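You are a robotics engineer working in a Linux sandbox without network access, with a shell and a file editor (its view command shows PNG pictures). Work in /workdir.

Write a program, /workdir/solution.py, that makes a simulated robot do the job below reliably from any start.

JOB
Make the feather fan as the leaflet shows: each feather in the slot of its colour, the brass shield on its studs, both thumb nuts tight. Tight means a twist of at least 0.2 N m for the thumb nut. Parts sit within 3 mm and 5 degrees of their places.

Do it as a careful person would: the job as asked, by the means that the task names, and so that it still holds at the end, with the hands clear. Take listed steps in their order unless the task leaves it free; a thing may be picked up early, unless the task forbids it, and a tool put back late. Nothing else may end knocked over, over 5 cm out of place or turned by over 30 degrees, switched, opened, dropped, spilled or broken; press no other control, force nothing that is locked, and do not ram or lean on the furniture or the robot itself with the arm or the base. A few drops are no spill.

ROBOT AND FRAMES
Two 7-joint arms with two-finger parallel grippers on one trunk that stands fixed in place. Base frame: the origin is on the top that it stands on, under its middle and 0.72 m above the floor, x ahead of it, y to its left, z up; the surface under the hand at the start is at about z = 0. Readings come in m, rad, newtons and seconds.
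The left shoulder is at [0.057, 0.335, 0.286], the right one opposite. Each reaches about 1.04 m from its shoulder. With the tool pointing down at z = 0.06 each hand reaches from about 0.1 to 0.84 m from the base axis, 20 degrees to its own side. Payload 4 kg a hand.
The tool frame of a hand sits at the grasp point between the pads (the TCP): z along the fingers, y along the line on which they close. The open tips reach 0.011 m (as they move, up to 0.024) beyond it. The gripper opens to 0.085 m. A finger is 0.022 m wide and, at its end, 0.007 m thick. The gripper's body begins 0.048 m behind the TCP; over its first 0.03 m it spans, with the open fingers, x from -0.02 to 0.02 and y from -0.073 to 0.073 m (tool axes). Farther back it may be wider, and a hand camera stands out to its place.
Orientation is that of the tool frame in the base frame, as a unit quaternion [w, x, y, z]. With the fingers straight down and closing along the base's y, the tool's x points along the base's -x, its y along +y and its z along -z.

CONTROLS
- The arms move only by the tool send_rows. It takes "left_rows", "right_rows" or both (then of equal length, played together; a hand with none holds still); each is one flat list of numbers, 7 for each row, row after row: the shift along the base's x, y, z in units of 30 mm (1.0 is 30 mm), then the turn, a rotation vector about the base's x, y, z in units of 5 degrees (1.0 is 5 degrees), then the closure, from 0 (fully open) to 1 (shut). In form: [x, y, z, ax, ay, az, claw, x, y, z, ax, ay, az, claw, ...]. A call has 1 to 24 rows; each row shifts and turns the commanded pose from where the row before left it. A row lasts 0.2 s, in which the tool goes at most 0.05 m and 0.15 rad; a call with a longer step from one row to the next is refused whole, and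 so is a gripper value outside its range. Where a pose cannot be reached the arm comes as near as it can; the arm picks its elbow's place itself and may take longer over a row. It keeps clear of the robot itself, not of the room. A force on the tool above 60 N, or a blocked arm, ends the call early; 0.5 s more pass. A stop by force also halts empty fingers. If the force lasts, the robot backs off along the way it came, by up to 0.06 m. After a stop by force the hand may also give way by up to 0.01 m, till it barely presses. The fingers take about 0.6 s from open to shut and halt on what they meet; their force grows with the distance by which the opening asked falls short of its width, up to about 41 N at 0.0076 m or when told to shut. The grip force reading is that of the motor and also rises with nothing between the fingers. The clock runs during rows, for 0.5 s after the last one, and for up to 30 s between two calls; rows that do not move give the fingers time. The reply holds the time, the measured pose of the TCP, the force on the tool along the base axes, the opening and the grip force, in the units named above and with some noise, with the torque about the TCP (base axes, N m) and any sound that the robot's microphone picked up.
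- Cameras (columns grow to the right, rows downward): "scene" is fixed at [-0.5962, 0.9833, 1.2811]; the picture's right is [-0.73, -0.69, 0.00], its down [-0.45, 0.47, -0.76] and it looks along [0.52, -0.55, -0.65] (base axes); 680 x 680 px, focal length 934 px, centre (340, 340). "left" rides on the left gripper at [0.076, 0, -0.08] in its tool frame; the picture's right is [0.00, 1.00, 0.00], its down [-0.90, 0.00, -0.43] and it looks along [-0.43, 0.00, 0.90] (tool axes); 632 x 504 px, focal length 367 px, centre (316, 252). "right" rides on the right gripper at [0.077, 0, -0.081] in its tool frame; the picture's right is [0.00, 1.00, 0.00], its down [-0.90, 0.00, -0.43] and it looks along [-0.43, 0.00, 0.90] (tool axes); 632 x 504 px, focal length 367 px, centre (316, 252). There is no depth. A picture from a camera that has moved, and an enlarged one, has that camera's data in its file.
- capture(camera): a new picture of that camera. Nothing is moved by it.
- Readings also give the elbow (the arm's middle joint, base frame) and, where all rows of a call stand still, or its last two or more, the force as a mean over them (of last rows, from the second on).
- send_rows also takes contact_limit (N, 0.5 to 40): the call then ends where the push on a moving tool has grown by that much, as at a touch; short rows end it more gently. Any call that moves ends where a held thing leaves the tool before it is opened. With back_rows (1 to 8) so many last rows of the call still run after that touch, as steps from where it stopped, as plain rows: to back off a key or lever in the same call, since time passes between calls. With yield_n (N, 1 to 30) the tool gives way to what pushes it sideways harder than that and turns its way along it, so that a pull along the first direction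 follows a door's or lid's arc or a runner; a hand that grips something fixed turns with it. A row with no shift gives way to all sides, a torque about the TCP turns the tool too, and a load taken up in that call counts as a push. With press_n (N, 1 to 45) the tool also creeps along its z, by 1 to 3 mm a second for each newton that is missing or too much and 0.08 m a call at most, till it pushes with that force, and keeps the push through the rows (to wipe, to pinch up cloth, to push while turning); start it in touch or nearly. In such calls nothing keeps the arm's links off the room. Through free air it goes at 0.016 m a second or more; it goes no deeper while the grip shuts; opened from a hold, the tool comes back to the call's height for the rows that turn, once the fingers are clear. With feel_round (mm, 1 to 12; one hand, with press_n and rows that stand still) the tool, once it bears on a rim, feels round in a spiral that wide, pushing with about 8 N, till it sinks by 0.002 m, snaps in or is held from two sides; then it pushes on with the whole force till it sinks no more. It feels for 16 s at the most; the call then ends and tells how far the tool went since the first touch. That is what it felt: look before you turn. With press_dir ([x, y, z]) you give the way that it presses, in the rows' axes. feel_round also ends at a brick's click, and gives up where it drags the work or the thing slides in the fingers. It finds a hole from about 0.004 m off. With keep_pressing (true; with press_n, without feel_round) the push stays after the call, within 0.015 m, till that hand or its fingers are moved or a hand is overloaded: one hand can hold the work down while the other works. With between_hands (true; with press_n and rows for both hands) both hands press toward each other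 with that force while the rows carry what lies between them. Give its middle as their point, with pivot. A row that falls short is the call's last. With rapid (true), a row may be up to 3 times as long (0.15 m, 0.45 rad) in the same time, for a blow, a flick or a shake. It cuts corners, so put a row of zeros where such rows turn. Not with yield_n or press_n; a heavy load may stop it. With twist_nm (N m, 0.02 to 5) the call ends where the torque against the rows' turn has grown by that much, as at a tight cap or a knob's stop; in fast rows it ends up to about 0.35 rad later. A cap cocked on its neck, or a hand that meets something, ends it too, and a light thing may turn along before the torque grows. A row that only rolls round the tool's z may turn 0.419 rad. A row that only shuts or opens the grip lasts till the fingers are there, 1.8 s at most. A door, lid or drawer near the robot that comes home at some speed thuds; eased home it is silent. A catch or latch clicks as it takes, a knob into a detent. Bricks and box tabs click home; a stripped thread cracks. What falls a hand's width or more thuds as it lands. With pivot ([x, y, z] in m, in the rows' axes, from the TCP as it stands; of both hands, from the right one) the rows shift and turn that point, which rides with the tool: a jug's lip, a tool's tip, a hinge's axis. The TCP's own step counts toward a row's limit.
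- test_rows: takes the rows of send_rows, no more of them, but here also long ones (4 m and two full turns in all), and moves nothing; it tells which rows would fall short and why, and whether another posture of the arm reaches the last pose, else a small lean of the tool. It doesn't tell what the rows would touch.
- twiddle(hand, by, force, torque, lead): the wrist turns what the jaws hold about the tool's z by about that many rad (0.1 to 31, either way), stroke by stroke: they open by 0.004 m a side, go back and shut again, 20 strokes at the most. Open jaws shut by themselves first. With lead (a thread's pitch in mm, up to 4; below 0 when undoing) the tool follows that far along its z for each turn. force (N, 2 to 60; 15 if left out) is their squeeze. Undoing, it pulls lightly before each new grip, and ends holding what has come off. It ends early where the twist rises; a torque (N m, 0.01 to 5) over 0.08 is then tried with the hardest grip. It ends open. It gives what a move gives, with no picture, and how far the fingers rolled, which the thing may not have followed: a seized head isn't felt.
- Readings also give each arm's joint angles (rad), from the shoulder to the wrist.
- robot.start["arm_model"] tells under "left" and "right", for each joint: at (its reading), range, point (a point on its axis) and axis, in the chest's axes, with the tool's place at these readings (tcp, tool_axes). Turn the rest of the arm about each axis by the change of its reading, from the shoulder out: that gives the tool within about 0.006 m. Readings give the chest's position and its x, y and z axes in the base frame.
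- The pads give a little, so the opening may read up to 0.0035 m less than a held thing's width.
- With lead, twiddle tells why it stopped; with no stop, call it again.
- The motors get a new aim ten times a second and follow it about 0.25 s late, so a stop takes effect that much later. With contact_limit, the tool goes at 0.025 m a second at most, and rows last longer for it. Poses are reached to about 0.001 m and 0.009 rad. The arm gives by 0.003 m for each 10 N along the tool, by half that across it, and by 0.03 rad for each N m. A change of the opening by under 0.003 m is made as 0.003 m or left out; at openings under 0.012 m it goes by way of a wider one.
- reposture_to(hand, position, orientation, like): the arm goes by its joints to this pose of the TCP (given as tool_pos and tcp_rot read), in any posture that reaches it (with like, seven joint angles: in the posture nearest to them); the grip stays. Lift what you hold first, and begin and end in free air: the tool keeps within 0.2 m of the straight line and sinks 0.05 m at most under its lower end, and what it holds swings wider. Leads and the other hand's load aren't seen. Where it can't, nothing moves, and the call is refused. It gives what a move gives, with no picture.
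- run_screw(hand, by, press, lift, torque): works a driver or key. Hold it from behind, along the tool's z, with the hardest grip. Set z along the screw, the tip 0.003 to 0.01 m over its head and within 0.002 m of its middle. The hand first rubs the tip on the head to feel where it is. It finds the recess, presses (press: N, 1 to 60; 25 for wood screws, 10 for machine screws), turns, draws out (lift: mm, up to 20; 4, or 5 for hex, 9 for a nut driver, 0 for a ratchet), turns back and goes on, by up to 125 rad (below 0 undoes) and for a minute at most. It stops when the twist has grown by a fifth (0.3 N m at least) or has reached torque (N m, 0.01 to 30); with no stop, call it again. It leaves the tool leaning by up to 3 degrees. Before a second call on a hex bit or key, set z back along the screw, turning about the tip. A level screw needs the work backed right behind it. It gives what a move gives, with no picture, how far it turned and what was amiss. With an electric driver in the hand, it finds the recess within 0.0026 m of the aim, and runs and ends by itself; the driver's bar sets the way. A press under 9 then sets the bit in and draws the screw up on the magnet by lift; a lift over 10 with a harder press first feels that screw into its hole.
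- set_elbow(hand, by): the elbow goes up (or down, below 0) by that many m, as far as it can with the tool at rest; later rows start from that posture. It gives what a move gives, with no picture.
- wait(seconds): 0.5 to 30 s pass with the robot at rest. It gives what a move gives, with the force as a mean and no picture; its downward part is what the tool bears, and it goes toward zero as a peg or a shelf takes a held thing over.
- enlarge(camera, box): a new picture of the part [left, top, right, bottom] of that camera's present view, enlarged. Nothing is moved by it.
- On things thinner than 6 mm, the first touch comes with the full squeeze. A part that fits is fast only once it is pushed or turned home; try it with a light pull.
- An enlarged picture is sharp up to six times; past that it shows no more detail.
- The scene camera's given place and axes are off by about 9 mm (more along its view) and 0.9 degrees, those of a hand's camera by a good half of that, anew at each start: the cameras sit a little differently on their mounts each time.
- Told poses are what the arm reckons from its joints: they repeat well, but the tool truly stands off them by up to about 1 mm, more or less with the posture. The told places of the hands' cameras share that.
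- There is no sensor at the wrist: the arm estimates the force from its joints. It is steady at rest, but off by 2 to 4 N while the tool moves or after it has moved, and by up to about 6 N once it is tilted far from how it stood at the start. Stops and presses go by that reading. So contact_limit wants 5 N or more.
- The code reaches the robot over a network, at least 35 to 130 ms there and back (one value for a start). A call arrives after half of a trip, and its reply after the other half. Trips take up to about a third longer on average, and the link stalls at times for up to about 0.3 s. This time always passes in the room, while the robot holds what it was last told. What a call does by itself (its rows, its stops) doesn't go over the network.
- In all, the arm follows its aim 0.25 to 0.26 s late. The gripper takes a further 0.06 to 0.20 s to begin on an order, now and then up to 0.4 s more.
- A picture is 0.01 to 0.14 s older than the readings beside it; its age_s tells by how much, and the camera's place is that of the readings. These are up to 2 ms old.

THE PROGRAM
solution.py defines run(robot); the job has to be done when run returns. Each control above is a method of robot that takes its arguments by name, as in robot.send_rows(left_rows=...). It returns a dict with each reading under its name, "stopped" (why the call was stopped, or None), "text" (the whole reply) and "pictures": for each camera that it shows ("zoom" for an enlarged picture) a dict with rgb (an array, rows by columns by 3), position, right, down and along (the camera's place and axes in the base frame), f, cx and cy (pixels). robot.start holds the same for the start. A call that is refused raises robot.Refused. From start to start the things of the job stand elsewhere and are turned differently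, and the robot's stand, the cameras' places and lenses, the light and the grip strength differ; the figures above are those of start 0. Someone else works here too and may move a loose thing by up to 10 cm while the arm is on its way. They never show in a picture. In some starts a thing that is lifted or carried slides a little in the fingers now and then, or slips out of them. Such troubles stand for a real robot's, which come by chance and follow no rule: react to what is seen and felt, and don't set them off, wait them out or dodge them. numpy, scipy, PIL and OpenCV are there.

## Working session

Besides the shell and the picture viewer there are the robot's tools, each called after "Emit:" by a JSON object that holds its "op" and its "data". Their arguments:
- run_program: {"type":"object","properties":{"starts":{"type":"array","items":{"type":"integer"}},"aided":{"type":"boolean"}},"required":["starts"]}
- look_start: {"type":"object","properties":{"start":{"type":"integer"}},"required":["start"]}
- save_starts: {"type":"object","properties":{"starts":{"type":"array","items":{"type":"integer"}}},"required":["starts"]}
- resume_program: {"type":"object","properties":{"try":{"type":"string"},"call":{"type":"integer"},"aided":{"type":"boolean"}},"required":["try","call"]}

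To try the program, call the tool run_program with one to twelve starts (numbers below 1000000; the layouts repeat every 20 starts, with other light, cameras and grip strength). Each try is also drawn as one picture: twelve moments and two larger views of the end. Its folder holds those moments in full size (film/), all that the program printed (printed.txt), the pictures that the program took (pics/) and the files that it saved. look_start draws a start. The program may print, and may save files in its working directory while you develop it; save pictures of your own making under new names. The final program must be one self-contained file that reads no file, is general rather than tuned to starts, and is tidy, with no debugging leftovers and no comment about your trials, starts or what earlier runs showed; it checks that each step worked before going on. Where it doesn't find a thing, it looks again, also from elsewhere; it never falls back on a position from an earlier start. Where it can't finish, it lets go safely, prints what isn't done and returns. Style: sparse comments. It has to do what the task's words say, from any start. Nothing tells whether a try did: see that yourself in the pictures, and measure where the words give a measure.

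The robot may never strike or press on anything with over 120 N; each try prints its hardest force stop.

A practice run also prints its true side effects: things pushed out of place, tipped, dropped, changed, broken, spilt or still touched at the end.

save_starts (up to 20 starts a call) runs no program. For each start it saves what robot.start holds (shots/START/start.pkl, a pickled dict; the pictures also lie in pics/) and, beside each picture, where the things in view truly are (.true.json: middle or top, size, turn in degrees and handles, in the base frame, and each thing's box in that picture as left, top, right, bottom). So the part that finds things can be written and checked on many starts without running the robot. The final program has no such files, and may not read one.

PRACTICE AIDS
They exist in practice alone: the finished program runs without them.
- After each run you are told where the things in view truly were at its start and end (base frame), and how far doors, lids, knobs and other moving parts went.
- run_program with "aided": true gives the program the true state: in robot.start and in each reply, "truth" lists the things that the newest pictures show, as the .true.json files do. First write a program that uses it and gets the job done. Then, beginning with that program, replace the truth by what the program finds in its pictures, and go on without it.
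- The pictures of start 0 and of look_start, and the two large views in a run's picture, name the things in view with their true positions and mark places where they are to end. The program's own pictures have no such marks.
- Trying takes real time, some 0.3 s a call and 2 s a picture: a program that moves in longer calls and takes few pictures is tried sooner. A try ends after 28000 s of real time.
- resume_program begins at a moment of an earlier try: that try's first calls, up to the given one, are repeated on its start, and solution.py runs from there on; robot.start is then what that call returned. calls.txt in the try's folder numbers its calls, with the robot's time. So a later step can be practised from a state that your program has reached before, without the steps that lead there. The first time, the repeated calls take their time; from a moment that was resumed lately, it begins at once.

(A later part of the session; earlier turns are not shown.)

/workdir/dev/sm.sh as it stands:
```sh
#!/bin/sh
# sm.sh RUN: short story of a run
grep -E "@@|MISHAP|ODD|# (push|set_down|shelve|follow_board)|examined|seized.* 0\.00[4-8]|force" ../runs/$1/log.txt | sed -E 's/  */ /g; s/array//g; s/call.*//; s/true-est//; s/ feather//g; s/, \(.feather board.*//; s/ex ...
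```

Emit:
{"op": "run_program", "data": {"starts": [103,104,105,106,107,108,109,110,111,112,113,114], "aided": true}}

```text
start 103: the program ran to its end; ended at 902 s after 354 calls; force stops 0; side effects: none; picture: runs/028_start103/film.png
truly, at the start (base frame, m): marble fan foot middle [0.31, 0.085, 0.045], turned -90.0 degrees; red feather middle [0.3, 0.389, 0.098], turned -90.0 degrees; green feather middle [0.38, 0.419, 0.098], turned -90.0 degrees; brown feather middle [0.3, 0.265, 0.098], turned -90.0 degrees; brown feather middle [0.38, 0.295, 0.098], turned -90.0 degrees; green feather middle [0.38, 0.357, 0.098], turned -90.0 degrees; red feather middle [0.3, 0.327, 0.098], turned -90.0 degrees; yellow feather middle [0.38, -0.265, 0.076], turned -90.0 degrees; blue feather middle [0.3, -0.235, 0.076], turned -90.0 degrees; white feather middle [0.38, -0.327, 0.076], turned -90.0 degrees; blue feather middle [0.3, -0.359, 0.076], turned -90.0 degrees; yellow feather middle [0.3, -0.297, 0.076], turned -90.0 degrees; brass shield middle [0.215, -0.29, 0.044], turned -90.0 degrees; thumb nut middle [0.215, 0.27, 0.016], turned -90.0 degrees; thumb nut middle [0.215, 0.34, 0.016], turned -90.0 degrees; blue duster middle [0.587, 0.42, 0.018], its own corners [[0.578, 0.432, 0.001], [0.553, 0.339, 0.001], [0.671, 0.402, 0.001], [0.605, 0.533, 0.001]], 28% lying open
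truly, at the end (base frame, m): marble fan foot middle [0.31, 0.085, 0.045], turned -90.0 degrees; red feather middle [0.3, 0.389, 0.098], turned -90.0 degrees; green feather middle [0.38, 0.419, 0.098], turned -90.0 degrees; brown feather middle [0.3, 0.265, 0.098], turned -90.0 degrees; brown feather middle [0.38, 0.295, 0.098], turned -90.0 degrees; green feather middle [0.38, 0.357, 0.098], turned -90.0 degrees; red feather middle [0.3, 0.327, 0.098], turned -90.0 degrees; yellow feather middle [0.38, -0.265, 0.076], turned -90.0 degrees; blue feather middle [0.3, -0.235, 0.076], turned -90.0 degrees; white feather middle [0.38, -0.327, 0.076], turned -90.0 degrees; blue feather middle [0.3, -0.359, 0.076], turned -90.0 degrees; yellow feather middle [0.3, -0.297, 0.076], turned -90.0 degrees; brass shield middle [0.285, 0.086, 0.058], turned -90.0 degrees; thumb nut middle [0.263, 0.231, 0.016], turned 64.0 degrees; thumb nut middle [0.219, 0.145, 0.021], turned -147.0 degrees; feather fan leaflet middle [0.602, -0.313, 0.133], turned -91.0 degrees
brass ok False

start 104: the program ran to its end; ended at 600 s after 337 calls; force stops 0; side effects: none; picture: runs/028_start104/film.png
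truly, at the start (base frame, m): marble fan foot middle [0.31, 0.085, 0.045], turned -90.0 degrees; red feather middle [0.3, 0.389, 0.098], turned -90.0 degrees; green feather middle [0.38, 0.419, 0.098], turned -90.0 degrees; brown feather middle [0.3, 0.265, 0.098], turned -90.0 degrees; brown feather middle [0.38, 0.295, 0.098], turned -90.0 degrees; green feather middle [0.38, 0.357, 0.098], turned -90.0 degrees; red feather middle [0.3, 0.327, 0.098], turned -90.0 degrees; yellow feather middle [0.38, -0.265, 0.076], turned -90.0 degrees; blue feather middle [0.3, -0.235, 0.076], turned -90.0 degrees; white feather middle [0.38, -0.327, 0.076], turned -90.0 degrees; blue feather middle [0.3, -0.359, 0.076], turned -90.0 degrees; yellow feather middle [0.3, -0.297, 0.076], turned -90.0 degrees; brass shield middle [0.215, -0.29, 0.044], turned -90.0 degrees; thumb nut middle [0.215, 0.27, 0.016], turned -90.0 degrees; thumb nut middle [0.215, 0.34, 0.016], turned -90.0 degrees; feather fan leaflet middle [0.595, -0.3, 0.133], turned -90.0 degrees
truly, at the end (base frame, m): marble fan foot middle [0.31, 0.085, 0.045], turned -90.0 degrees; red feather middle [0.3, 0.389, 0.098], turned -90.0 degrees; green feather middle [0.38, 0.419, 0.098], turned -90.0 degrees; brown feather middle [0.3, 0.265, 0.098], turned -90.0 degrees; brown feather middle [0.38, 0.295, 0.098], turned -90.0 degrees; green feather middle [0.38, 0.357, 0.098], turned -90.0 degrees; red feather middle [0.3, 0.327, 0.098], turned -90.0 degrees; yellow feather middle [0.38, -0.265, 0.076], turned -90.0 degrees; blue feather middle [0.3, -0.235, 0.076], turned -90.0 degrees; white feather middle [0.38, -0.327, 0.076], turned -90.0 degrees; blue feather middle [0.3, -0.359, 0.076], turned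 -90.0 degrees; yellow feather middle [0.3, -0.297, 0.076], turned -90.0 degrees; brass shield middle [0.29, -0.009, 0.067], turned -96.0 degrees; thumb nut middle [0.215, 0.27, 0.016], turned -90.0 degrees; thumb nut middle [0.215, 0.34, 0.016], turned -90.0 degrees; blue duster middle [0.587, 0.42, 0.018], its own corners [[0.578, 0.432, 0.001], [0.553, 0.339, 0.001], [0.671, 0.401, 0.001], [0.606, 0.533, 0.001]], 28% lying open
brass ok False

start 105: the program ran to its end; ended at 820 s after 281 calls; force stops 0; side effects: none; picture: runs/028_start105/film.png
truly, at the start (base frame, m): marble fan foot middle [0.31, 0.085, 0.045], turned -90.0 degrees; red feather middle [0.3, 0.389, 0.098], turned -90.0 degrees; green feather middle [0.38, 0.419, 0.098], turned -90.0 degrees; brown feather middle [0.3, 0.265, 0.098], turned -90.0 degrees; brown feather middle [0.38, 0.295, 0.098], turned -90.0 degrees; green feather middle [0.38, 0.357, 0.098], turned -90.0 degrees; red feather middle [0.3, 0.327, 0.098], turned -90.0 degrees; yellow feather middle [0.38, -0.265, 0.076], turned -90.0 degrees; blue feather middle [0.3, -0.235, 0.076], turned -90.0 degrees; white feather middle [0.38, -0.327, 0.076], turned -90.0 degrees; blue feather middle [0.3, -0.359, 0.076], turned -90.0 degrees; yellow feather middle [0.3, -0.297, 0.076], turned -90.0 degrees; brass shield middle [0.215, -0.29, 0.044], turned -90.0 degrees; thumb nut middle [0.215, 0.27, 0.016], turned -90.0 degrees; thumb nut middle [0.215, 0.34, 0.016], turned -90.0 degrees; blue duster middle [0.587, 0.42, 0.018], its own corners [[0.578, 0.432, 0.001], [0.553, 0.339, 0.001], [0.671, 0.401, 0.001], [0.606, 0.533, 0.001]], 28% lying open
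truly, at the end (base frame, m): marble fan foot middle [0.31, 0.085, 0.045], turned -90.0 degrees; red feather middle [0.3, 0.389, 0.098], turned -90.0 degrees; green feather middle [0.38, 0.419, 0.098], turned -90.0 degrees; brown feather middle [0.3, 0.265, 0.098], turned -90.0 degrees; brown feather middle [0.38, 0.295, 0.098], turned -90.0 degrees; green feather middle [0.38, 0.357, 0.098], turned -90.0 degrees; red feather middle [0.3, 0.327, 0.098], turned -90.0 degrees; yellow feather middle [0.38, -0.265, 0.076], turned -90.0 degrees; blue feather middle [0.3, -0.235, 0.076], turned -90.0 degrees; white feather middle [0.38, -0.327, 0.076], turned -90.0 degrees; blue feather middle [0.3, -0.359, 0.076], turned -90.0 degrees; yellow feather middle [0.3, -0.297, 0.076], turned -90.0 degrees; brass shield middle [0.289, 0.041, 0.067], turned -75.0 degrees; thumb nut middle [0.215, 0.27, 0.016], turned -90.0 degrees; thumb nut middle [0.215, 0.34, 0.016], turned -90.0 degrees; blue duster middle [0.587, 0.42, 0.018], its own corners [[0.578, 0.432, 0.001], [0.553, 0.339, 0.001], [0.671, 0.401, 0.001], [0.606, 0.533, 0.001]], 28% lying open
brass ok False

start 106: the program ran to its end; ended at 2231 s after 754 calls; force stops 0; side effects: none; picture: runs/028_start106/film.png
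truly, at the start (base frame, m): marble fan foot middle [0.31, 0.085, 0.045], turned -90.0 degrees; red feather middle [0.3, 0.389, 0.098], turned -90.0 degrees; green feather middle [0.38, 0.419, 0.098], turned -90.0 degrees; brown feather middle [0.3, 0.265, 0.098], turned -90.0 degrees; brown feather middle [0.38, 0.295, 0.098], turned -90.0 degrees; green feather middle [0.38, 0.357, 0.098], turned -90.0 degrees; red feather middle [0.3, 0.327, 0.098], turned -90.0 degrees; yellow feather middle [0.38, -0.265, 0.076], turned -90.0 degrees; blue feather middle [0.3, -0.235, 0.076], turned -90.0 degrees; white feather middle [0.38, -0.327, 0.076], turned -90.0 degrees; blue feather middle [0.3, -0.359, 0.076], turned -90.0 degrees; yellow feather middle [0.3, -0.297, 0.076], turned -90.0 degrees; brass shield middle [0.215, -0.29, 0.044], turned -90.0 degrees; thumb nut middle [0.215, 0.27, 0.016], turned -90.0 degrees; thumb nut middle [0.215, 0.34, 0.016], turned -90.0 degrees; blue duster middle [0.587, 0.42, 0.018], its own corners [[0.578, 0.432, 0.001], [0.553, 0.339, 0.001], [0.671, 0.402, 0.001], [0.605, 0.533, 0.001]], 28% lying open
truly, at the end (base frame, m): marble fan foot middle [0.31, 0.085, 0.045], turned -90.0 degrees; red feather middle [0.3, 0.389, 0.098], turned -90.0 degrees; green feather middle [0.38, 0.419, 0.098], turned -90.0 degrees; brown feather middle [0.3, 0.265, 0.098], turned -90.0 degrees; brown feather middle [0.38, 0.295, 0.098], turned -90.0 degrees; green feather middle [0.38, 0.357, 0.098], turned -90.0 degrees; red feather middle [0.3, 0.327, 0.098], turned -90.0 degrees; yellow feather middle [0.38, -0.265, 0.076], turned -90.0 degrees; blue feather middle [0.3, -0.235, 0.076], turned -90.0 degrees; white feather middle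 [0.38, -0.327, 0.076], turned -90.0 degrees; blue feather middle [0.3, -0.359, 0.076], turned -90.0 degrees; yellow feather middle [0.3, -0.297, 0.076], turned -90.0 degrees; brass shield middle [0.284, 0.084, 0.058], turned -90.0 degrees; thumb nut middle [0.272, 0.017, 0.046], turned -142.0 degrees; thumb nut middle [0.29, 0.039, 0.041], turned -61.0 degrees; blue duster middle [0.587, 0.42, 0.018], its own corners [[0.578, 0.432, 0.001], [0.553, 0.339, 0.001], [0.671, 0.402, 0.001], [0.605, 0.533, 0.001]], 28% lying open
brass ok False

start 107: the program ran to its end; ended at 1511 s after 599 calls; force stops 0; side effects: none; picture: runs/028_start107/film.png
truly, at the start (base frame, m): marble fan foot middle [0.31, 0.085, 0.045], turned -90.0 degrees; red feather middle [0.3, 0.389, 0.098], turned -90.0 degrees; green feather middle [0.38, 0.419, 0.098], turned -90.0 degrees; brown feather middle [0.3, 0.265, 0.098], turned -90.0 degrees; brown feather middle [0.38, 0.295, 0.098], turned -90.0 degrees; green feather middle [0.38, 0.357, 0.098], turned -90.0 degrees; red feather middle [0.3, 0.327, 0.098], turned -90.0 degrees; yellow feather middle [0.38, -0.265, 0.076], turned -90.0 degrees; blue feather middle [0.3, -0.235, 0.076], turned -90.0 degrees; white feather middle [0.38, -0.327, 0.076], turned -90.0 degrees; blue feather middle [0.3, -0.359, 0.076], turned -90.0 degrees; yellow feather middle [0.3, -0.297, 0.076], turned -90.0 degrees; brass shield middle [0.215, -0.29, 0.044], turned -90.0 degrees; thumb nut middle [0.215, 0.27, 0.016], turned -90.0 degrees; thumb nut middle [0.215, 0.34, 0.016], turned -90.0 degrees; feather fan leaflet middle [0.595, -0.3, 0.133], turned -90.0 degrees
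truly, at the end (base frame, m): marble fan foot middle [0.31, 0.085, 0.045], turned -90.0 degrees; red feather middle [0.3, 0.389, 0.098], turned -90.0 degrees; green feather middle [0.38, 0.419, 0.098], turned -90.0 degrees; brown feather middle [0.3, 0.265, 0.098], turned -90.0 degrees; brown feather middle [0.38, 0.295, 0.098], turned -90.0 degrees; green feather middle [0.38, 0.357, 0.098], turned -90.0 degrees; red feather middle [0.3, 0.327, 0.098], turned -90.0 degrees; yellow feather middle [0.38, -0.265, 0.076], turned -90.0 degrees; blue feather middle [0.3, -0.235, 0.076], turned -90.0 degrees; white feather middle [0.38, -0.327, 0.076], turned -90.0 degrees; blue feather middle [0.3, -0.359, 0.076], turned -90.0 degrees; yellow feather middle [0.3, -0.297, 0.076], turned -90.0 degrees; brass shield middle [0.284, 0.085, 0.058], turned -90.0 degrees; thumb nut middle [0.256, 0.14, 0.04], turned -76.0 degrees; thumb nut middle [0.272, 0.017, 0.046], turned 112.0 degrees; blue duster middle [0.587, 0.42, 0.018], its own corners [[0.578, 0.432, 0.001], [0.553, 0.339, 0.001], [0.671, 0.402, 0.001], [0.605, 0.533, 0.001]], 28% lying open
brass ok False

start 108: the program ran to its end; ended at 878 s after 340 calls; force stops 0; side effects: none; picture: runs/028_start108/film.png
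truly, at the start (base frame, m): marble fan foot middle [0.31, 0.085, 0.045], turned -90.0 degrees; red feather middle [0.3, 0.389, 0.098], turned -90.0 degrees; green feather middle [0.38, 0.419, 0.098], turned -90.0 degrees; brown feather middle [0.3, 0.265, 0.098], turned -90.0 degrees; brown feather middle [0.38, 0.295, 0.098], turned -90.0 degrees; green feather middle [0.38, 0.357, 0.098], turned -90.0 degrees; red feather middle [0.3, 0.327, 0.098], turned -90.0 degrees; yellow feather middle [0.38, -0.265, 0.076], turned -90.0 degrees; blue feather middle [0.3, -0.235, 0.076], turned -90.0 degrees; white feather middle [0.38, -0.327, 0.076], turned -90.0 degrees; blue feather middle [0.3, -0.359, 0.076], turned -90.0 degrees; yellow feather middle [0.3, -0.297, 0.076], turned -90.0 degrees; brass shield middle [0.215, -0.29, 0.044], turned -90.0 degrees; thumb nut middle [0.215, 0.27, 0.016], turned -90.0 degrees; thumb nut middle [0.215, 0.34, 0.016], turned -90.0 degrees; feather fan leaflet middle [0.595, -0.3, 0.133], turned -90.0 degrees
truly, at the end (base frame, m): marble fan foot middle [0.31, 0.085, 0.045], turned -90.0 degrees; red feather middle [0.3, 0.389, 0.098], turned -90.0 degrees; green feather middle [0.38, 0.419, 0.098], turned -90.0 degrees; brown feather middle [0.3, 0.265, 0.098], turned -90.0 degrees; brown feather middle [0.38, 0.295, 0.098], turned -90.0 degrees; green feather middle [0.38, 0.357, 0.098], turned -90.0 degrees; red feather middle [0.3, 0.327, 0.098], turned -90.0 degrees; yellow feather middle [0.38, -0.265, 0.076], turned -90.0 degrees; blue feather middle [0.3, -0.235, 0.076], turned -90.0 degrees; white feather middle [0.38, -0.327, 0.076], turned -90.0 degrees; blue feather middle [0.3, -0.359, 0.076], turned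 -90.0 degrees; yellow feather middle [0.3, -0.297, 0.076], turned -90.0 degrees; brass shield middle [0.289, 0.017, 0.069], turned -86.0 degrees; thumb nut middle [0.215, 0.27, 0.016], turned -90.0 degrees; thumb nut middle [0.215, 0.34, 0.016], turned -90.0 degrees; blue duster middle [0.587, 0.42, 0.018], its own corners [[0.578, 0.432, 0.001], [0.553, 0.339, 0.001], [0.671, 0.401, 0.001], [0.606, 0.533, 0.001]], 28% lying open
brass ok False

start 109: the program ran to its end; ended at 1074 s after 430 calls; force stops 0; side effects: none; picture: runs/028_start109/film.png
truly, at the start (base frame, m): marble fan foot middle [0.31, 0.085, 0.045], turned -90.0 degrees; red feather middle [0.3, 0.389, 0.098], turned -90.0 degrees; green feather middle [0.38, 0.419, 0.098], turned -90.0 degrees; brown feather middle [0.3, 0.265, 0.098], turned -90.0 degrees; brown feather middle [0.38, 0.295, 0.098], turned -90.0 degrees; green feather middle [0.38, 0.357, 0.098], turned -90.0 degrees; red feather middle [0.3, 0.327, 0.098], turned -90.0 degrees; yellow feather middle [0.38, -0.265, 0.076], turned -90.0 degrees; blue feather middle [0.3, -0.235, 0.076], turned -90.0 degrees; white feather middle [0.38, -0.327, 0.076], turned -90.0 degrees; blue feather middle [0.3, -0.359, 0.076], turned -90.0 degrees; yellow feather middle [0.3, -0.297, 0.076], turned -90.0 degrees; brass shield middle [0.215, -0.29, 0.044], turned -90.0 degrees; thumb nut middle [0.215, 0.27, 0.016], turned -90.0 degrees; thumb nut middle [0.215, 0.34, 0.016], turned -90.0 degrees; blue duster middle [0.587, 0.42, 0.018], its own corners [[0.578, 0.432, 0.001], [0.553, 0.339, 0.001], [0.671, 0.401, 0.001], [0.606, 0.533, 0.001]], 28% lying open
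truly, at the end (base frame, m): marble fan foot middle [0.31, 0.085, 0.045], turned -90.0 degrees; red feather middle [0.3, 0.389, 0.098], turned -90.0 degrees; green feather middle [0.38, 0.419, 0.098], turned -90.0 degrees; brown feather middle [0.3, 0.265, 0.098], turned -90.0 degrees; brown feather middle [0.38, 0.295, 0.098], turned -90.0 degrees; green feather middle [0.38, 0.357, 0.098], turned -90.0 degrees; red feather middle [0.3, 0.327, 0.098], turned -90.0 degrees; yellow feather middle [0.38, -0.265, 0.076], turned -90.0 degrees; blue feather middle [0.3, -0.235, 0.076], turned -90.0 degrees; white feather middle [0.38, -0.327, 0.076], turned -90.0 degrees; blue feather middle [0.3, -0.359, 0.076], turned -90.0 degrees; yellow feather middle [0.3, -0.297, 0.076], turned -90.0 degrees; brass shield middle [0.284, 0.084, 0.058], turned -90.0 degrees; thumb nut middle [0.272, 0.017, 0.046], turned -70.0 degrees; thumb nut middle [0.272, 0.153, 0.046], turned 134.0 degrees; blue duster middle [0.587, 0.42, 0.018], its own corners [[0.578, 0.432, 0.001], [0.553, 0.339, 0.001], [0.671, 0.401, 0.001], [0.606, 0.533, 0.001]], 28% lying open
brass ok True

start 110: the program ran to its end; ended at 1890 s after 637 calls; force stops 0; side effects: none; picture: runs/028_start110/film.png
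truly, at the start (base frame, m): marble fan foot middle [0.31, 0.085, 0.045], turned -90.0 degrees; red feather middle [0.3, 0.389, 0.098], turned -90.0 degrees; green feather middle [0.38, 0.419, 0.098], turned -90.0 degrees; brown feather middle [0.3, 0.265, 0.098], turned -90.0 degrees; brown feather middle [0.38, 0.295, 0.098], turned -90.0 degrees; green feather middle [0.38, 0.357, 0.098], turned -90.0 degrees; red feather middle [0.3, 0.327, 0.098], turned -90.0 degrees; yellow feather middle [0.38, -0.265, 0.076], turned -90.0 degrees; blue feather middle [0.3, -0.235, 0.076], turned -90.0 degrees; white feather middle [0.38, -0.327, 0.076], turned -90.0 degrees; blue feather middle [0.3, -0.359, 0.076], turned -90.0 degrees; yellow feather middle [0.3, -0.297, 0.076], turned -90.0 degrees; brass shield middle [0.215, -0.29, 0.044], turned -90.0 degrees; thumb nut middle [0.215, 0.27, 0.016], turned -90.0 degrees; thumb nut middle [0.215, 0.34, 0.016], turned -90.0 degrees; feather fan leaflet middle [0.595, -0.3, 0.133], turned -90.0 degrees
truly, at the end (base frame, m): marble fan foot middle [0.31, 0.085, 0.045], turned -90.0 degrees; red feather middle [0.3, 0.389, 0.098], turned -90.0 degrees; green feather middle [0.38, 0.419, 0.098], turned -90.0 degrees; brown feather middle [0.3, 0.265, 0.098], turned -90.0 degrees; brown feather middle [0.38, 0.295, 0.098], turned -90.0 degrees; green feather middle [0.38, 0.357, 0.098], turned -90.0 degrees; red feather middle [0.3, 0.327, 0.098], turned -90.0 degrees; yellow feather middle [0.38, -0.265, 0.076], turned -90.0 degrees; blue feather middle [0.3, -0.235, 0.076], turned -90.0 degrees; white feather middle [0.38, -0.327, 0.076], turned -90.0 degrees; blue feather middle [0.3, -0.359, 0.076], turned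 -90.0 degrees; yellow feather middle [0.3, -0.297, 0.076], turned -90.0 degrees; brass shield middle [0.284, 0.084, 0.058], turned -90.0 degrees; thumb nut middle [0.272, 0.017, 0.046], turned -162.0 degrees; thumb nut middle [0.271, 0.036, 0.041], turned 40.0 degrees; blue duster middle [0.587, 0.42, 0.018], its own corners [[0.578, 0.432, 0.001], [0.553, 0.339, 0.001], [0.671, 0.402, 0.001], [0.605, 0.533, 0.001]], 28% lying open
brass ok False

start 111: the program ran to its end; ended at 2158 s after 522 calls; force stops 0; side effects: none; picture: runs/028_start111/film.png
truly, at the start (base frame, m): marble fan foot middle [0.31, 0.085, 0.045], turned -90.0 degrees; red feather middle [0.3, 0.389, 0.098], turned -90.0 degrees; green feather middle [0.38, 0.419, 0.098], turned -90.0 degrees; brown feather middle [0.3, 0.265, 0.098], turned -90.0 degrees; brown feather middle [0.38, 0.295, 0.098], turned -90.0 degrees; green feather middle [0.38, 0.357, 0.098], turned -90.0 degrees; red feather middle [0.3, 0.327, 0.098], turned -90.0 degrees; yellow feather middle [0.38, -0.265, 0.076], turned -90.0 degrees; blue feather middle [0.3, -0.235, 0.076], turned -90.0 degrees; white feather middle [0.38, -0.327, 0.076], turned -90.0 degrees; blue feather middle [0.3, -0.359, 0.076], turned -90.0 degrees; yellow feather middle [0.3, -0.297, 0.076], turned -90.0 degrees; brass shield middle [0.215, -0.29, 0.044], turned -90.0 degrees; thumb nut middle [0.215, 0.27, 0.016], turned -90.0 degrees; thumb nut middle [0.215, 0.34, 0.016], turned -90.0 degrees; feather fan leaflet middle [0.595, -0.3, 0.133], turned -90.0 degrees
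truly, at the end (base frame, m): marble fan foot middle [0.31, 0.085, 0.045], turned -90.0 degrees; red feather middle [0.581, 0.005, 0.005], turned -14.0 degrees; green feather middle [0.38, 0.419, 0.098], turned -90.0 degrees; brown feather middle [0.3, 0.265, 0.098], turned -90.0 degrees; brown feather middle [0.38, 0.295, 0.098], turned -90.0 degrees; green feather middle [0.38, 0.357, 0.098], turned -90.0 degrees; red feather middle [0.3, 0.327, 0.098], turned -90.0 degrees; yellow feather middle [0.38, -0.265, 0.076], turned -90.0 degrees; blue feather middle [0.3, -0.235, 0.076], turned -90.0 degrees; white feather middle [0.38, -0.327, 0.076], turned -90.0 degrees; blue feather middle [0.3, -0.359, 0.076], turned -90.0 degrees; yellow feather middle [0.3, -0.297, 0.076], turned -90.0 degrees; brass shield middle [0.215, -0.29, 0.044], turned -90.0 degrees; thumb nut middle [0.215, 0.27, 0.016], turned -90.0 degrees; thumb nut middle [0.215, 0.34, 0.016], turned -90.0 degrees; feather fan leaflet middle [0.595, -0.3, 0.133], turned -90.0 degrees
Not done: the long feathers, the short feathers, the shield, putting on the first thumb nut, tightening the first thumb nut, putting on the second thumb nut, tightening the second thumb nut

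start 112: the program ran to its end; ended at 1366 s after 592 calls; force stops 0; side effects: none; picture: runs/028_start112/film.png
truly, at the start (base frame, m): marble fan foot middle [0.31, 0.085, 0.045], turned -90.0 degrees; red feather middle [0.3, 0.389, 0.098], turned -90.0 degrees; green feather middle [0.38, 0.419, 0.098], turned -90.0 degrees; brown feather middle [0.3, 0.265, 0.098], turned -90.0 degrees; brown feather middle [0.38, 0.295, 0.098], turned -90.0 degrees; green feather middle [0.38, 0.357, 0.098], turned -90.0 degrees; red feather middle [0.3, 0.327, 0.098], turned -90.0 degrees; yellow feather middle [0.38, -0.265, 0.076], turned -90.0 degrees; blue feather middle [0.3, -0.235, 0.076], turned -90.0 degrees; white feather middle [0.38, -0.327, 0.076], turned -90.0 degrees; blue feather middle [0.3, -0.359, 0.076], turned -90.0 degrees; yellow feather middle [0.3, -0.297, 0.076], turned -90.0 degrees; brass shield middle [0.215, -0.29, 0.044], turned -90.0 degrees; thumb nut middle [0.215, 0.27, 0.016], turned -90.0 degrees; thumb nut middle [0.215, 0.34, 0.016], turned -90.0 degrees; feather fan leaflet middle [0.595, -0.3, 0.133], turned -90.0 degrees
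truly, at the end (base frame, m): marble fan foot middle [0.309, 0.086, 0.045], turned -90.0 degrees; red feather middle [0.358, -0.008, 0.111], turned -90.0 degrees; green feather middle [0.363, 0.147, 0.132], turned -90.0 degrees; brown feather middle [0.354, 0.11, 0.144], turned -90.0 degrees; brown feather middle [0.358, 0.062, 0.144], turned -90.0 degrees; green feather middle [0.358, 0.024, 0.132], turned -90.0 degrees; red feather middle [0.355, 0.18, 0.111], turned -90.0 degrees; yellow feather middle [0.328, 0.021, 0.104], turned -90.0 degrees; blue feather middle [0.33, 0.05, 0.119], turned -90.0 degrees; white feather middle [0.331, 0.086, 0.124], turned -90.0 degrees; blue feather middle [0.329, 0.122, 0.119], turned -90.0 degrees; yellow feather middle [0.328, 0.151, 0.104], turned -90.0 degrees; brass shield middle [0.283, 0.086, 0.057], turned -91.0 degrees; thumb nut middle [0.271, 0.018, 0.04], turned -81.0 degrees; thumb nut middle [0.272, 0.154, 0.04], turned -120.0 degrees; blue duster middle [0.587, 0.42, 0.018], its own corners [[0.578, 0.432, 0.001], [0.553, 0.339, 0.001], [0.671, 0.401, 0.001], [0.606, 0.533, 0.001]], 28% lying open
The fan is finished.

start 113: the program ran to its end; ended at 1786 s after 824 calls; force stops 0; side effects: none; picture: runs/028_start113/film.png
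truly, at the start (base frame, m): marble fan foot middle [0.31, 0.085, 0.045], turned -90.0 degrees; red feather middle [0.3, 0.389, 0.098], turned -90.0 degrees; green feather middle [0.38, 0.419, 0.098], turned -90.0 degrees; brown feather middle [0.3, 0.265, 0.098], turned -90.0 degrees; brown feather middle [0.38, 0.295, 0.098], turned -90.0 degrees; green feather middle [0.38, 0.357, 0.098], turned -90.0 degrees; red feather middle [0.3, 0.327, 0.098], turned -90.0 degrees; yellow feather middle [0.38, -0.265, 0.076], turned -90.0 degrees; blue feather middle [0.3, -0.235, 0.076], turned -90.0 degrees; white feather middle [0.38, -0.327, 0.076], turned -90.0 degrees; blue feather middle [0.3, -0.359, 0.076], turned -90.0 degrees; yellow feather middle [0.3, -0.297, 0.076], turned -90.0 degrees; brass shield middle [0.215, -0.29, 0.044], turned -90.0 degrees; thumb nut middle [0.215, 0.27, 0.016], turned -90.0 degrees; thumb nut middle [0.215, 0.34, 0.016], turned -90.0 degrees; blue duster middle [0.587, 0.42, 0.018], its own corners [[0.578, 0.432, 0.001], [0.553, 0.339, 0.001], [0.671, 0.402, 0.001], [0.605, 0.533, 0.001]], 28% lying open
truly, at the end (base frame, m): marble fan foot middle [0.309, 0.086, 0.045], turned -90.0 degrees; red feather middle [0.357, -0.008, 0.111], turned -90.0 degrees; green feather middle [0.358, 0.147, 0.132], turned -90.0 degrees; brown feather middle [0.358, 0.11, 0.144], turned -90.0 degrees; brown feather middle [0.358, 0.062, 0.144], turned -90.0 degrees; green feather middle [0.358, 0.025, 0.132], turned 90.0 degrees; red feather middle [0.358, 0.18, 0.111], turned -90.0 degrees; yellow feather middle [0.328, 0.151, 0.104], turned -90.0 degrees; blue feather middle [0.329, 0.122, 0.119], turned -90.0 degrees; white feather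 middle [0.329, 0.089, 0.124], turned -90.0 degrees; blue feather middle [0.328, 0.05, 0.119], turned -90.0 degrees; yellow feather middle [0.328, 0.021, 0.104], turned -90.0 degrees; brass shield middle [0.283, 0.086, 0.057], turned -91.0 degrees; thumb nut middle [0.271, 0.154, 0.04], turned -90.0 degrees; thumb nut middle [0.271, 0.018, 0.04], turned -130.0 degrees; blue duster middle [0.587, 0.42, 0.018], its own corners [[0.578, 0.432, 0.001], [0.553, 0.339, 0.001], [0.671, 0.402, 0.001], [0.605, 0.533, 0.001]], 28% lying open
The fan is finished.

start 114: the program ran to its end; ended at 1240 s after 567 calls; force stops 0; side effects: none; picture: runs/028_start114/film.png
truly, at the start (base frame, m): marble fan foot middle [0.31, 0.085, 0.045], turned -90.0 degrees; red feather middle [0.3, 0.389, 0.098], turned -90.0 degrees; green feather middle [0.38, 0.419, 0.098], turned -90.0 degrees; brown feather middle [0.3, 0.265, 0.098], turned -90.0 degrees; brown feather middle [0.38, 0.295, 0.098], turned -90.0 degrees; green feather middle [0.38, 0.357, 0.098], turned -90.0 degrees; red feather middle [0.3, 0.327, 0.098], turned -90.0 degrees; yellow feather middle [0.38, -0.265, 0.076], turned -90.0 degrees; blue feather middle [0.3, -0.235, 0.076], turned -90.0 degrees; white feather middle [0.38, -0.327, 0.076], turned -90.0 degrees; blue feather middle [0.3, -0.359, 0.076], turned -90.0 degrees; yellow feather middle [0.3, -0.297, 0.076], turned -90.0 degrees; brass shield middle [0.215, -0.29, 0.044], turned -90.0 degrees; thumb nut middle [0.215, 0.27, 0.016], turned -90.0 degrees; thumb nut middle [0.215, 0.34, 0.016], turned -90.0 degrees; feather fan leaflet middle [0.595, -0.3, 0.133], turned -90.0 degrees
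truly, at the end (base frame, m): marble fan foot middle [0.31, 0.084, 0.045], turned -90.0 degrees; red feather middle [0.359, -0.01, 0.111], turned -90.0 degrees; green feather middle [0.359, 0.023, 0.132], turned -90.0 degrees; brown feather middle [0.355, 0.108, 0.144], turned -90.0 degrees; brown feather middle [0.356, 0.06, 0.144], turned -90.0 degrees; green feather middle [0.359, 0.146, 0.132], turned -90.0 degrees; red feather middle [0.358, 0.178, 0.111], turned -90.0 degrees; yellow feather middle [0.33, 0.149, 0.104], turned -90.0 degrees; blue feather middle [0.329, 0.12, 0.119], turned -90.0 degrees; white feather middle [0.329, 0.087, 0.124], turned -90.0 degrees; blue feather middle [0.328, 0.048, 0.119], turned -90.0 degrees; yellow feather middle [0.33, 0.019, 0.104], turned -90.0 degrees; brass shield middle [0.283, 0.085, 0.057], turned -90.0 degrees; thumb nut middle [0.272, 0.152, 0.04], turned -88.0 degrees; thumb nut middle [0.272, 0.016, 0.04], turned -124.0 degrees; blue duster middle [0.587, 0.42, 0.018], its own corners [[0.578, 0.432, 0.001], [0.553, 0.339, 0.001], [0.671, 0.401, 0.001], [0.606, 0.533, 0.001]], 28% lying open
The fan is finished.
```

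```bash
cd /workdir/dev
for s in 111 103 104 105 108; do echo "=== $s"; ./sm.sh 028_start$s 170 | head -24; done
```

```text
=== 111
 186.8 ex 379.6, 419.6, 31.8, 0.1, yaw -90.0 tilt 0')
 239.4 slip red left [0.0, 0.0851]
 256.9 ODD [('red', [0.581, 0.005, 0.005], -14.0, 92)
 359.4 MISHAP recover a red is not to be found [0.0851, 0.0851]
 380.4 ODD [('red', [0.581, 0.005, 0.005], -14.0, 92)
 438.2 examined None
 521.4 MISHAP recover a red is not to be found [0.0851, 0.0851]
 542.3 ODD [('red', [0.581, 0.005, 0.005], -14.0, 92)
 600.4 examined None
 684.7 MISHAP recover a red is not to be found [0.0851, 0.0851]
 705.7 ODD [('red', [0.581, 0.005, 0.005], -14.0, 92)
 819.6 MISHAP recover a red is not to be found [0.0851, 0.0851]
 840.6 ODD [('red', [0.581, 0.005, 0.005], -14.0, 92)
 898.6 examined None
 980.9 MISHAP recover a red is not to be found [0.0851, 0.0851]
1002.0 ODD [('red', [0.581, 0.005, 0.005], -14.0, 92)
1060.3 examined None
1142.1 MISHAP recover a red is not to be found [0.0851, 0.0851]
1163.7 ODD [('red', [0.581, 0.005, 0.005], -14.0, 92)
1221.7 examined None
1302.3 MISHAP recover a red is not to be found [0.0851, 0.0851]
1324.1 ODD [('red', [0.581, 0.005, 0.005], -14.0, 92)
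1431.6 MISHAP recover a red is not to be found [0.0851, 0.0851]
1453.3 ODD [('red', [0.581, 0.005, 0.005], -14.0, 92)
=== 103
 138.5 @@ [ 232.9 -204.
 142.0 slip shield left [0.0, 0.0853]
 165.3 ODD [('brass shield', [0.237, -0.204, 0.041], -91.0, 4), ('thumb nut', [0.215, 0.27, 0.016], -90.0, 0), ('thumb nut', [0.215, 0.34, 0.016], -90.0, 0)
 215.4 @@ [ 271.4 -116.3
 218.7 slip shield left [0.0, 0.0853]
 243.1 ODD [('brass shield', [0.276, -0.118, 0.046], -91.0, 8), ('thumb nut', [0.215, 0.27, 0.016], -90.0, 0), ('thumb nut', [0.215, 0.34, 0.016], -90.0, 0)
 341.0 @@ [249.8 199.6 70.7
 344.2 slip thumb nut right [0.034, 0.0]
 353.4 ODD [('brass shield', [0.285, 0.086, 0.058], -90.0, 0), ('thumb nut', [0.263, 0.231, 0.016], 64.0, 180), ('thumb nut', [0.215, 0.34, 0.016], -90.0, 0)
 375.6 @@ [265.5 93.8 96.3
 379.2 slip thumb nut right [0.034, 0.0]
 388.4 ODD [('brass shield', [0.285, 0.086, 0.058], -90.0, 0), ('thumb nut', [0.263, 0.231, 0.016], 64.0, 180), ('thumb nut', [0.219, 0.145, 0.021], -147.0, 90)
 415.5 MISHAP fetch the thumb nut lies out of reach [0.0853, 0.0853]
 437.1 ODD [('brass shield', [0.285, 0.086, 0.058], -90.0, 0), ('thumb nut', [0.263, 0.231, 0.016], 64.0, 180), ('thumb nut', [0.219, 0.145, 0.021], -147.0, 90)
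 463.2 MISHAP fetch the thumb nut lies out of reach [0.0853, 0.0853]
 484.4 ODD [('brass shield', [0.285, 0.086, 0.058], -90.0, 0), ('thumb nut', [0.263, 0.231, 0.016], 64.0, 180), ('thumb nut', [0.219, 0.145, 0.021], -147.0, 90)
 510.2 MISHAP fetch the thumb nut lies out of reach [0.0853, 0.0853]
 531.5 ODD [('brass shield', [0.285, 0.086, 0.058], -90.0, 0), ('thumb nut', [0.263, 0.231, 0.016], 64.0, 180), ('thumb nut', [0.219, 0.145, 0.021], -147.0, 90)
 556.8 MISHAP fetch the thumb nut lies out of reach [0.0853, 0.0853]
 579.0 ODD [('brass shield', [0.285, 0.086, 0.058], -90.0, 0), ('thumb nut', [0.263, 0.231, 0.016], 64.0, 180), ('thumb nut', [0.219, 0.145, 0.021], -147.0, 90)
 579.0 MISHAP fetch the thumb nut lies out of reach [0.0853, 0.0853]
 582.0 ODD [('brass shield', [0.285, 0.086, 0.058], -90.0, 0), ('thumb nut', [0.263, 0.231, 0.016], 64.0, 180), ('thumb nut', [0.219, 0.145, 0.021], -147.0, 90)
 606.9 MISHAP fetch the thumb nut lies out of reach [0.0853, 0.0853]
 628.5 ODD [('brass shield', [0.285, 0.086, 0.058], -90.0, 0), ('thumb nut', [0.263, 0.231, 0.016], 64.0, 180), ('thumb nut', [0.219, 0.145, 0.021], -147.0, 90)
=== 104
 145.0 @@ [274.4 -6. 62.5
 148.1 slip shield left [0.0, 0.0853]
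 173.4 ODD [('brass shield', [0.29, -0.009, 0.067], -96.0, 18), ('thumb nut', [0.215, 0.27, 0.016], -90.0, 0), ('thumb nut', [0.215, 0.34, 0.016], -90.0, 0)
 180.5 MISHAP fetch the shield lies out of reach [0.0159, 0.0853]
 187.7 ODD [('brass shield', [0.29, -0.009, 0.067], -96.0, 18), ('thumb nut', [0.215, 0.27, 0.016], -90.0, 0), ('thumb nut', [0.215, 0.34, 0.016], -90.0, 0)
 195.2 MISHAP fetch the shield lies out of reach [0.0159, 0.0853]
 201.8 ODD [('brass shield', [0.29, -0.009, 0.067], -96.0, 18), ('thumb nut', [0.215, 0.27, 0.016], -90.0, 0), ('thumb nut', [0.215, 0.34, 0.016], -90.0, 0)
 207.3 MISHAP go the right arm finds no way to [-0.1 -0. 0.4] [0.0159, 0.0853]
 212.6 MISHAP fetch the shield lies out of reach [0.0159, 0.0853]
 222.0 ODD [('brass shield', [0.29, -0.009, 0.067], -96.0, 18), ('thumb nut', [0.215, 0.27, 0.016], -90.0, 0), ('thumb nut', [0.215, 0.34, 0.016], -90.0, 0)
 296.7 MISHAP fetch the shield lies out of reach [0.0848, 0.0853]
 303.8 ODD [('brass shield', [0.29, -0.009, 0.067], -96.0, 18), ('thumb nut', [0.215, 0.27, 0.016], -90.0, 0), ('thumb nut', [0.215, 0.34, 0.016], -90.0, 0)
 316.7 MISHAP fetch the shield lies out of reach [0.0848, 0.0853]
 324.1 ODD [('brass shield', [0.29, -0.009, 0.067], -96.0, 18), ('thumb nut', [0.215, 0.27, 0.016], -90.0, 0), ('thumb nut', [0.215, 0.34, 0.016], -90.0, 0)
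 337.2 MISHAP go the right arm finds no way to [ 0.1 -0.3 0.3] [0.0848, 0.0853]
 357.0 MISHAP fetch the shield lies out of reach [0.0848, 0.0853]
 363.8 ODD [('brass shield', [0.29, -0.009, 0.067], -96.0, 18), ('thumb nut', [0.215, 0.27, 0.016], -90.0, 0), ('thumb nut', [0.215, 0.34, 0.016], -90.0, 0)
 376.7 MISHAP fetch the shield lies out of reach [0.0848, 0.0853]
 384.3 ODD [('brass shield', [0.29, -0.009, 0.067], -96.0, 18), ('thumb nut', [0.215, 0.27, 0.016], -90.0, 0), ('thumb nut', [0.215, 0.34, 0.016], -90.0, 0)
 397.3 MISHAP go the right arm finds no way to [ 0.1 -0.3 0.3] [0.0848, 0.0853]
 417.0 MISHAP fetch the shield lies out of reach [0.0848, 0.0853]
 424.3 ODD [('brass shield', [0.29, -0.009, 0.067], -96.0, 18), ('thumb nut', [0.215, 0.27, 0.016], -90.0, 0), ('thumb nut', [0.215, 0.34, 0.016], -90.0, 0)
 437.1 MISHAP fetch the shield lies out of reach [0.0848, 0.0853]
 444.3 ODD [('brass shield', [0.29, -0.009, 0.067], -96.0, 18), ('thumb nut', [0.215, 0.27, 0.016], -90.0, 0), ('thumb nut', [0.215, 0.34, 0.016], -90.0, 0)
=== 105
 146.8 @@ [271.5 39.9 81.5
 150.3 slip shield left [0.0, 0.0851]
 176.3 ODD [('brass shield', [0.289, 0.041, 0.067], -75.0, 23), ('thumb nut', [0.215, 0.27, 0.016], -90.0, 0), ('thumb nut', [0.215, 0.34, 0.016], -90.0, 0)
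 203.9 MISHAP fetch the shield lies out of reach [0.0847, 0.0851]
 226.6 ODD [('brass shield', [0.289, 0.041, 0.067], -75.0, 23), ('thumb nut', [0.215, 0.27, 0.016], -90.0, 0), ('thumb nut', [0.215, 0.34, 0.016], -90.0, 0)
 253.2 MISHAP fetch the shield lies out of reach [0.0847, 0.0851]
 275.7 ODD [('brass shield', [0.289, 0.041, 0.067], -75.0, 23), ('thumb nut', [0.215, 0.27, 0.016], -90.0, 0), ('thumb nut', [0.215, 0.34, 0.016], -90.0, 0)
 298.2 MISHAP go the left arm finds no way to [-0.1 0. 0.4] [0.0847, 0.0851]
 302.9 MISHAP fetch the shield lies out of reach [0.0847, 0.0851]
 328.1 ODD [('brass shield', [0.289, 0.041, 0.067], -75.0, 23), ('thumb nut', [0.215, 0.27, 0.016], -90.0, 0), ('thumb nut', [0.215, 0.34, 0.016], -90.0, 0)
 354.6 MISHAP fetch the shield lies out of reach [0.0847, 0.0851]
 378.1 ODD [('brass shield', [0.289, 0.041, 0.067], -75.0, 23), ('thumb nut', [0.215, 0.27, 0.016], -90.0, 0), ('thumb nut', [0.215, 0.34, 0.016], -90.0, 0)
 404.9 MISHAP fetch the shield lies out of reach [0.0847, 0.0851]
 428.8 ODD [('brass shield', [0.289, 0.041, 0.067], -75.0, 23), ('thumb nut', [0.215, 0.27, 0.016], -90.0, 0), ('thumb nut', [0.215, 0.34, 0.016], -90.0, 0)
 455.2 MISHAP fetch the shield lies out of reach [0.0847, 0.0851]
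 478.7 ODD [('brass shield', [0.289, 0.041, 0.067], -75.0, 23), ('thumb nut', [0.215, 0.27, 0.016], -90.0, 0), ('thumb nut', [0.215, 0.34, 0.016], -90.0, 0)
 505.3 MISHAP fetch the shield lies out of reach [0.0847, 0.0851]
 528.8 ODD [('brass shield', [0.289, 0.041, 0.067], -75.0, 23), ('thumb nut', [0.215, 0.27, 0.016], -90.0, 0), ('thumb nut', [0.215, 0.34, 0.016], -90.0, 0)
 555.4 MISHAP fetch the shield lies out of reach [0.0847, 0.0851]
 578.9 ODD [('brass shield', [0.289, 0.041, 0.067], -75.0, 23), ('thumb nut', [0.215, 0.27, 0.016], -90.0, 0), ('thumb nut', [0.215, 0.34, 0.016], -90.0, 0)
 605.5 MISHAP fetch the shield lies out of reach [0.0847, 0.0851]
 629.2 ODD [('brass shield', [0.289, 0.041, 0.067], -75.0, 23), ('thumb nut', [0.215, 0.27, 0.016], -90.0, 0), ('thumb nut', [0.215, 0.34, 0.016], -90.0, 0)
 655.6 MISHAP fetch the shield lies out of reach [0.0847, 0.0851]
 678.8 ODD [('brass shield', [0.289, 0.041, 0.067], -75.0, 23), ('thumb nut', [0.215, 0.27, 0.016], -90.0, 0), ('thumb nut', [0.215, 0.34, 0.016], -90.0, 0)
=== 108
 148.2 @@ [270. 18. 69.2
 151.7 slip shield left [0.0, 0.0851]
 175.6 ODD [('brass shield', [0.289, 0.017, 0.069], -86.0, 30), ('thumb nut', [0.215, 0.27, 0.016], -90.0, 0), ('thumb nut', [0.215, 0.34, 0.016], -90.0, 0)
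 203.7 MISHAP fetch the shield lies out of reach [0.0851, 0.0851]
 226.7 ODD [('brass shield', [0.289, 0.017, 0.069], -86.0, 30), ('thumb nut', [0.215, 0.27, 0.016], -90.0, 0), ('thumb nut', [0.215, 0.34, 0.016], -90.0, 0)
 308.1 MISHAP fetch the shield lies out of reach [0.0851, 0.0851]
 315.3 ODD [('brass shield', [0.289, 0.017, 0.069], -86.0, 30), ('thumb nut', [0.215, 0.27, 0.016], -90.0, 0), ('thumb nut', [0.215, 0.34, 0.016], -90.0, 0)
 343.2 MISHAP fetch the shield lies out of reach [0.0851, 0.0851]
 350.5 ODD [('brass shield', [0.289, 0.017, 0.069], -86.0, 30), ('thumb nut', [0.215, 0.27, 0.016], -90.0, 0), ('thumb nut', [0.215, 0.34, 0.016], -90.0, 0)
 378.5 MISHAP fetch the shield lies out of reach [0.0851, 0.0851]
 385.5 ODD [('brass shield', [0.289, 0.017, 0.069], -86.0, 30), ('thumb nut', [0.215, 0.27, 0.016], -90.0, 0), ('thumb nut', [0.215, 0.34, 0.016], -90.0, 0)
 413.4 MISHAP fetch the shield lies out of reach [0.0851, 0.0851]
 420.4 ODD [('brass shield', [0.289, 0.017, 0.069], -86.0, 30), ('thumb nut', [0.215, 0.27, 0.016], -90.0, 0), ('thumb nut', [0.215, 0.34, 0.016], -90.0, 0)
 448.5 MISHAP fetch the shield lies out of reach [0.0851, 0.0851]
 455.5 ODD [('brass shield', [0.289, 0.017, 0.069], -86.0, 30), ('thumb nut', [0.215, 0.27, 0.016], -90.0, 0), ('thumb nut', [0.215, 0.34, 0.016], -90.0, 0)
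 482.4 MISHAP fetch the shield lies out of reach [0.0851, 0.0851]
 489.3 ODD [('brass shield', [0.289, 0.017, 0.069], -86.0, 30), ('thumb nut', [0.215, 0.27, 0.016], -90.0, 0), ('thumb nut', [0.215, 0.34, 0.016], -90.0, 0)
 529.0 MISHAP fetch the shield is not where it was [0.0602, 0.0851]
 551.1 ODD [('brass shield', [0.289, 0.017, 0.069], -86.0, 30), ('thumb nut', [0.215, 0.27, 0.016], -90.0, 0), ('thumb nut', [0.215, 0.34, 0.016], -90.0, 0)
 578.3 MISHAP fetch the shield lies out of reach [0.0851, 0.0851]
 602.0 ODD [('brass shield', [0.289, 0.017, 0.069], -86.0, 30), ('thumb nut', [0.215, 0.27, 0.016], -90.0, 0), ('thumb nut', [0.215, 0.34, 0.016], -90.0, 0)
 628.5 MISHAP fetch the shield lies out of reach [0.0851, 0.0851]
 650.8 ODD [('brass shield', [0.289, 0.017, 0.069], -86.0, 30), ('thumb nut', [0.215, 0.27, 0.016], -90.0, 0), ('thumb nut', [0.215, 0.34, 0.016], -90.0, 0)
 684.9 MISHAP go the left arm finds no way to [-0. 0. 0.4] [0.0851, 0.0851]
```

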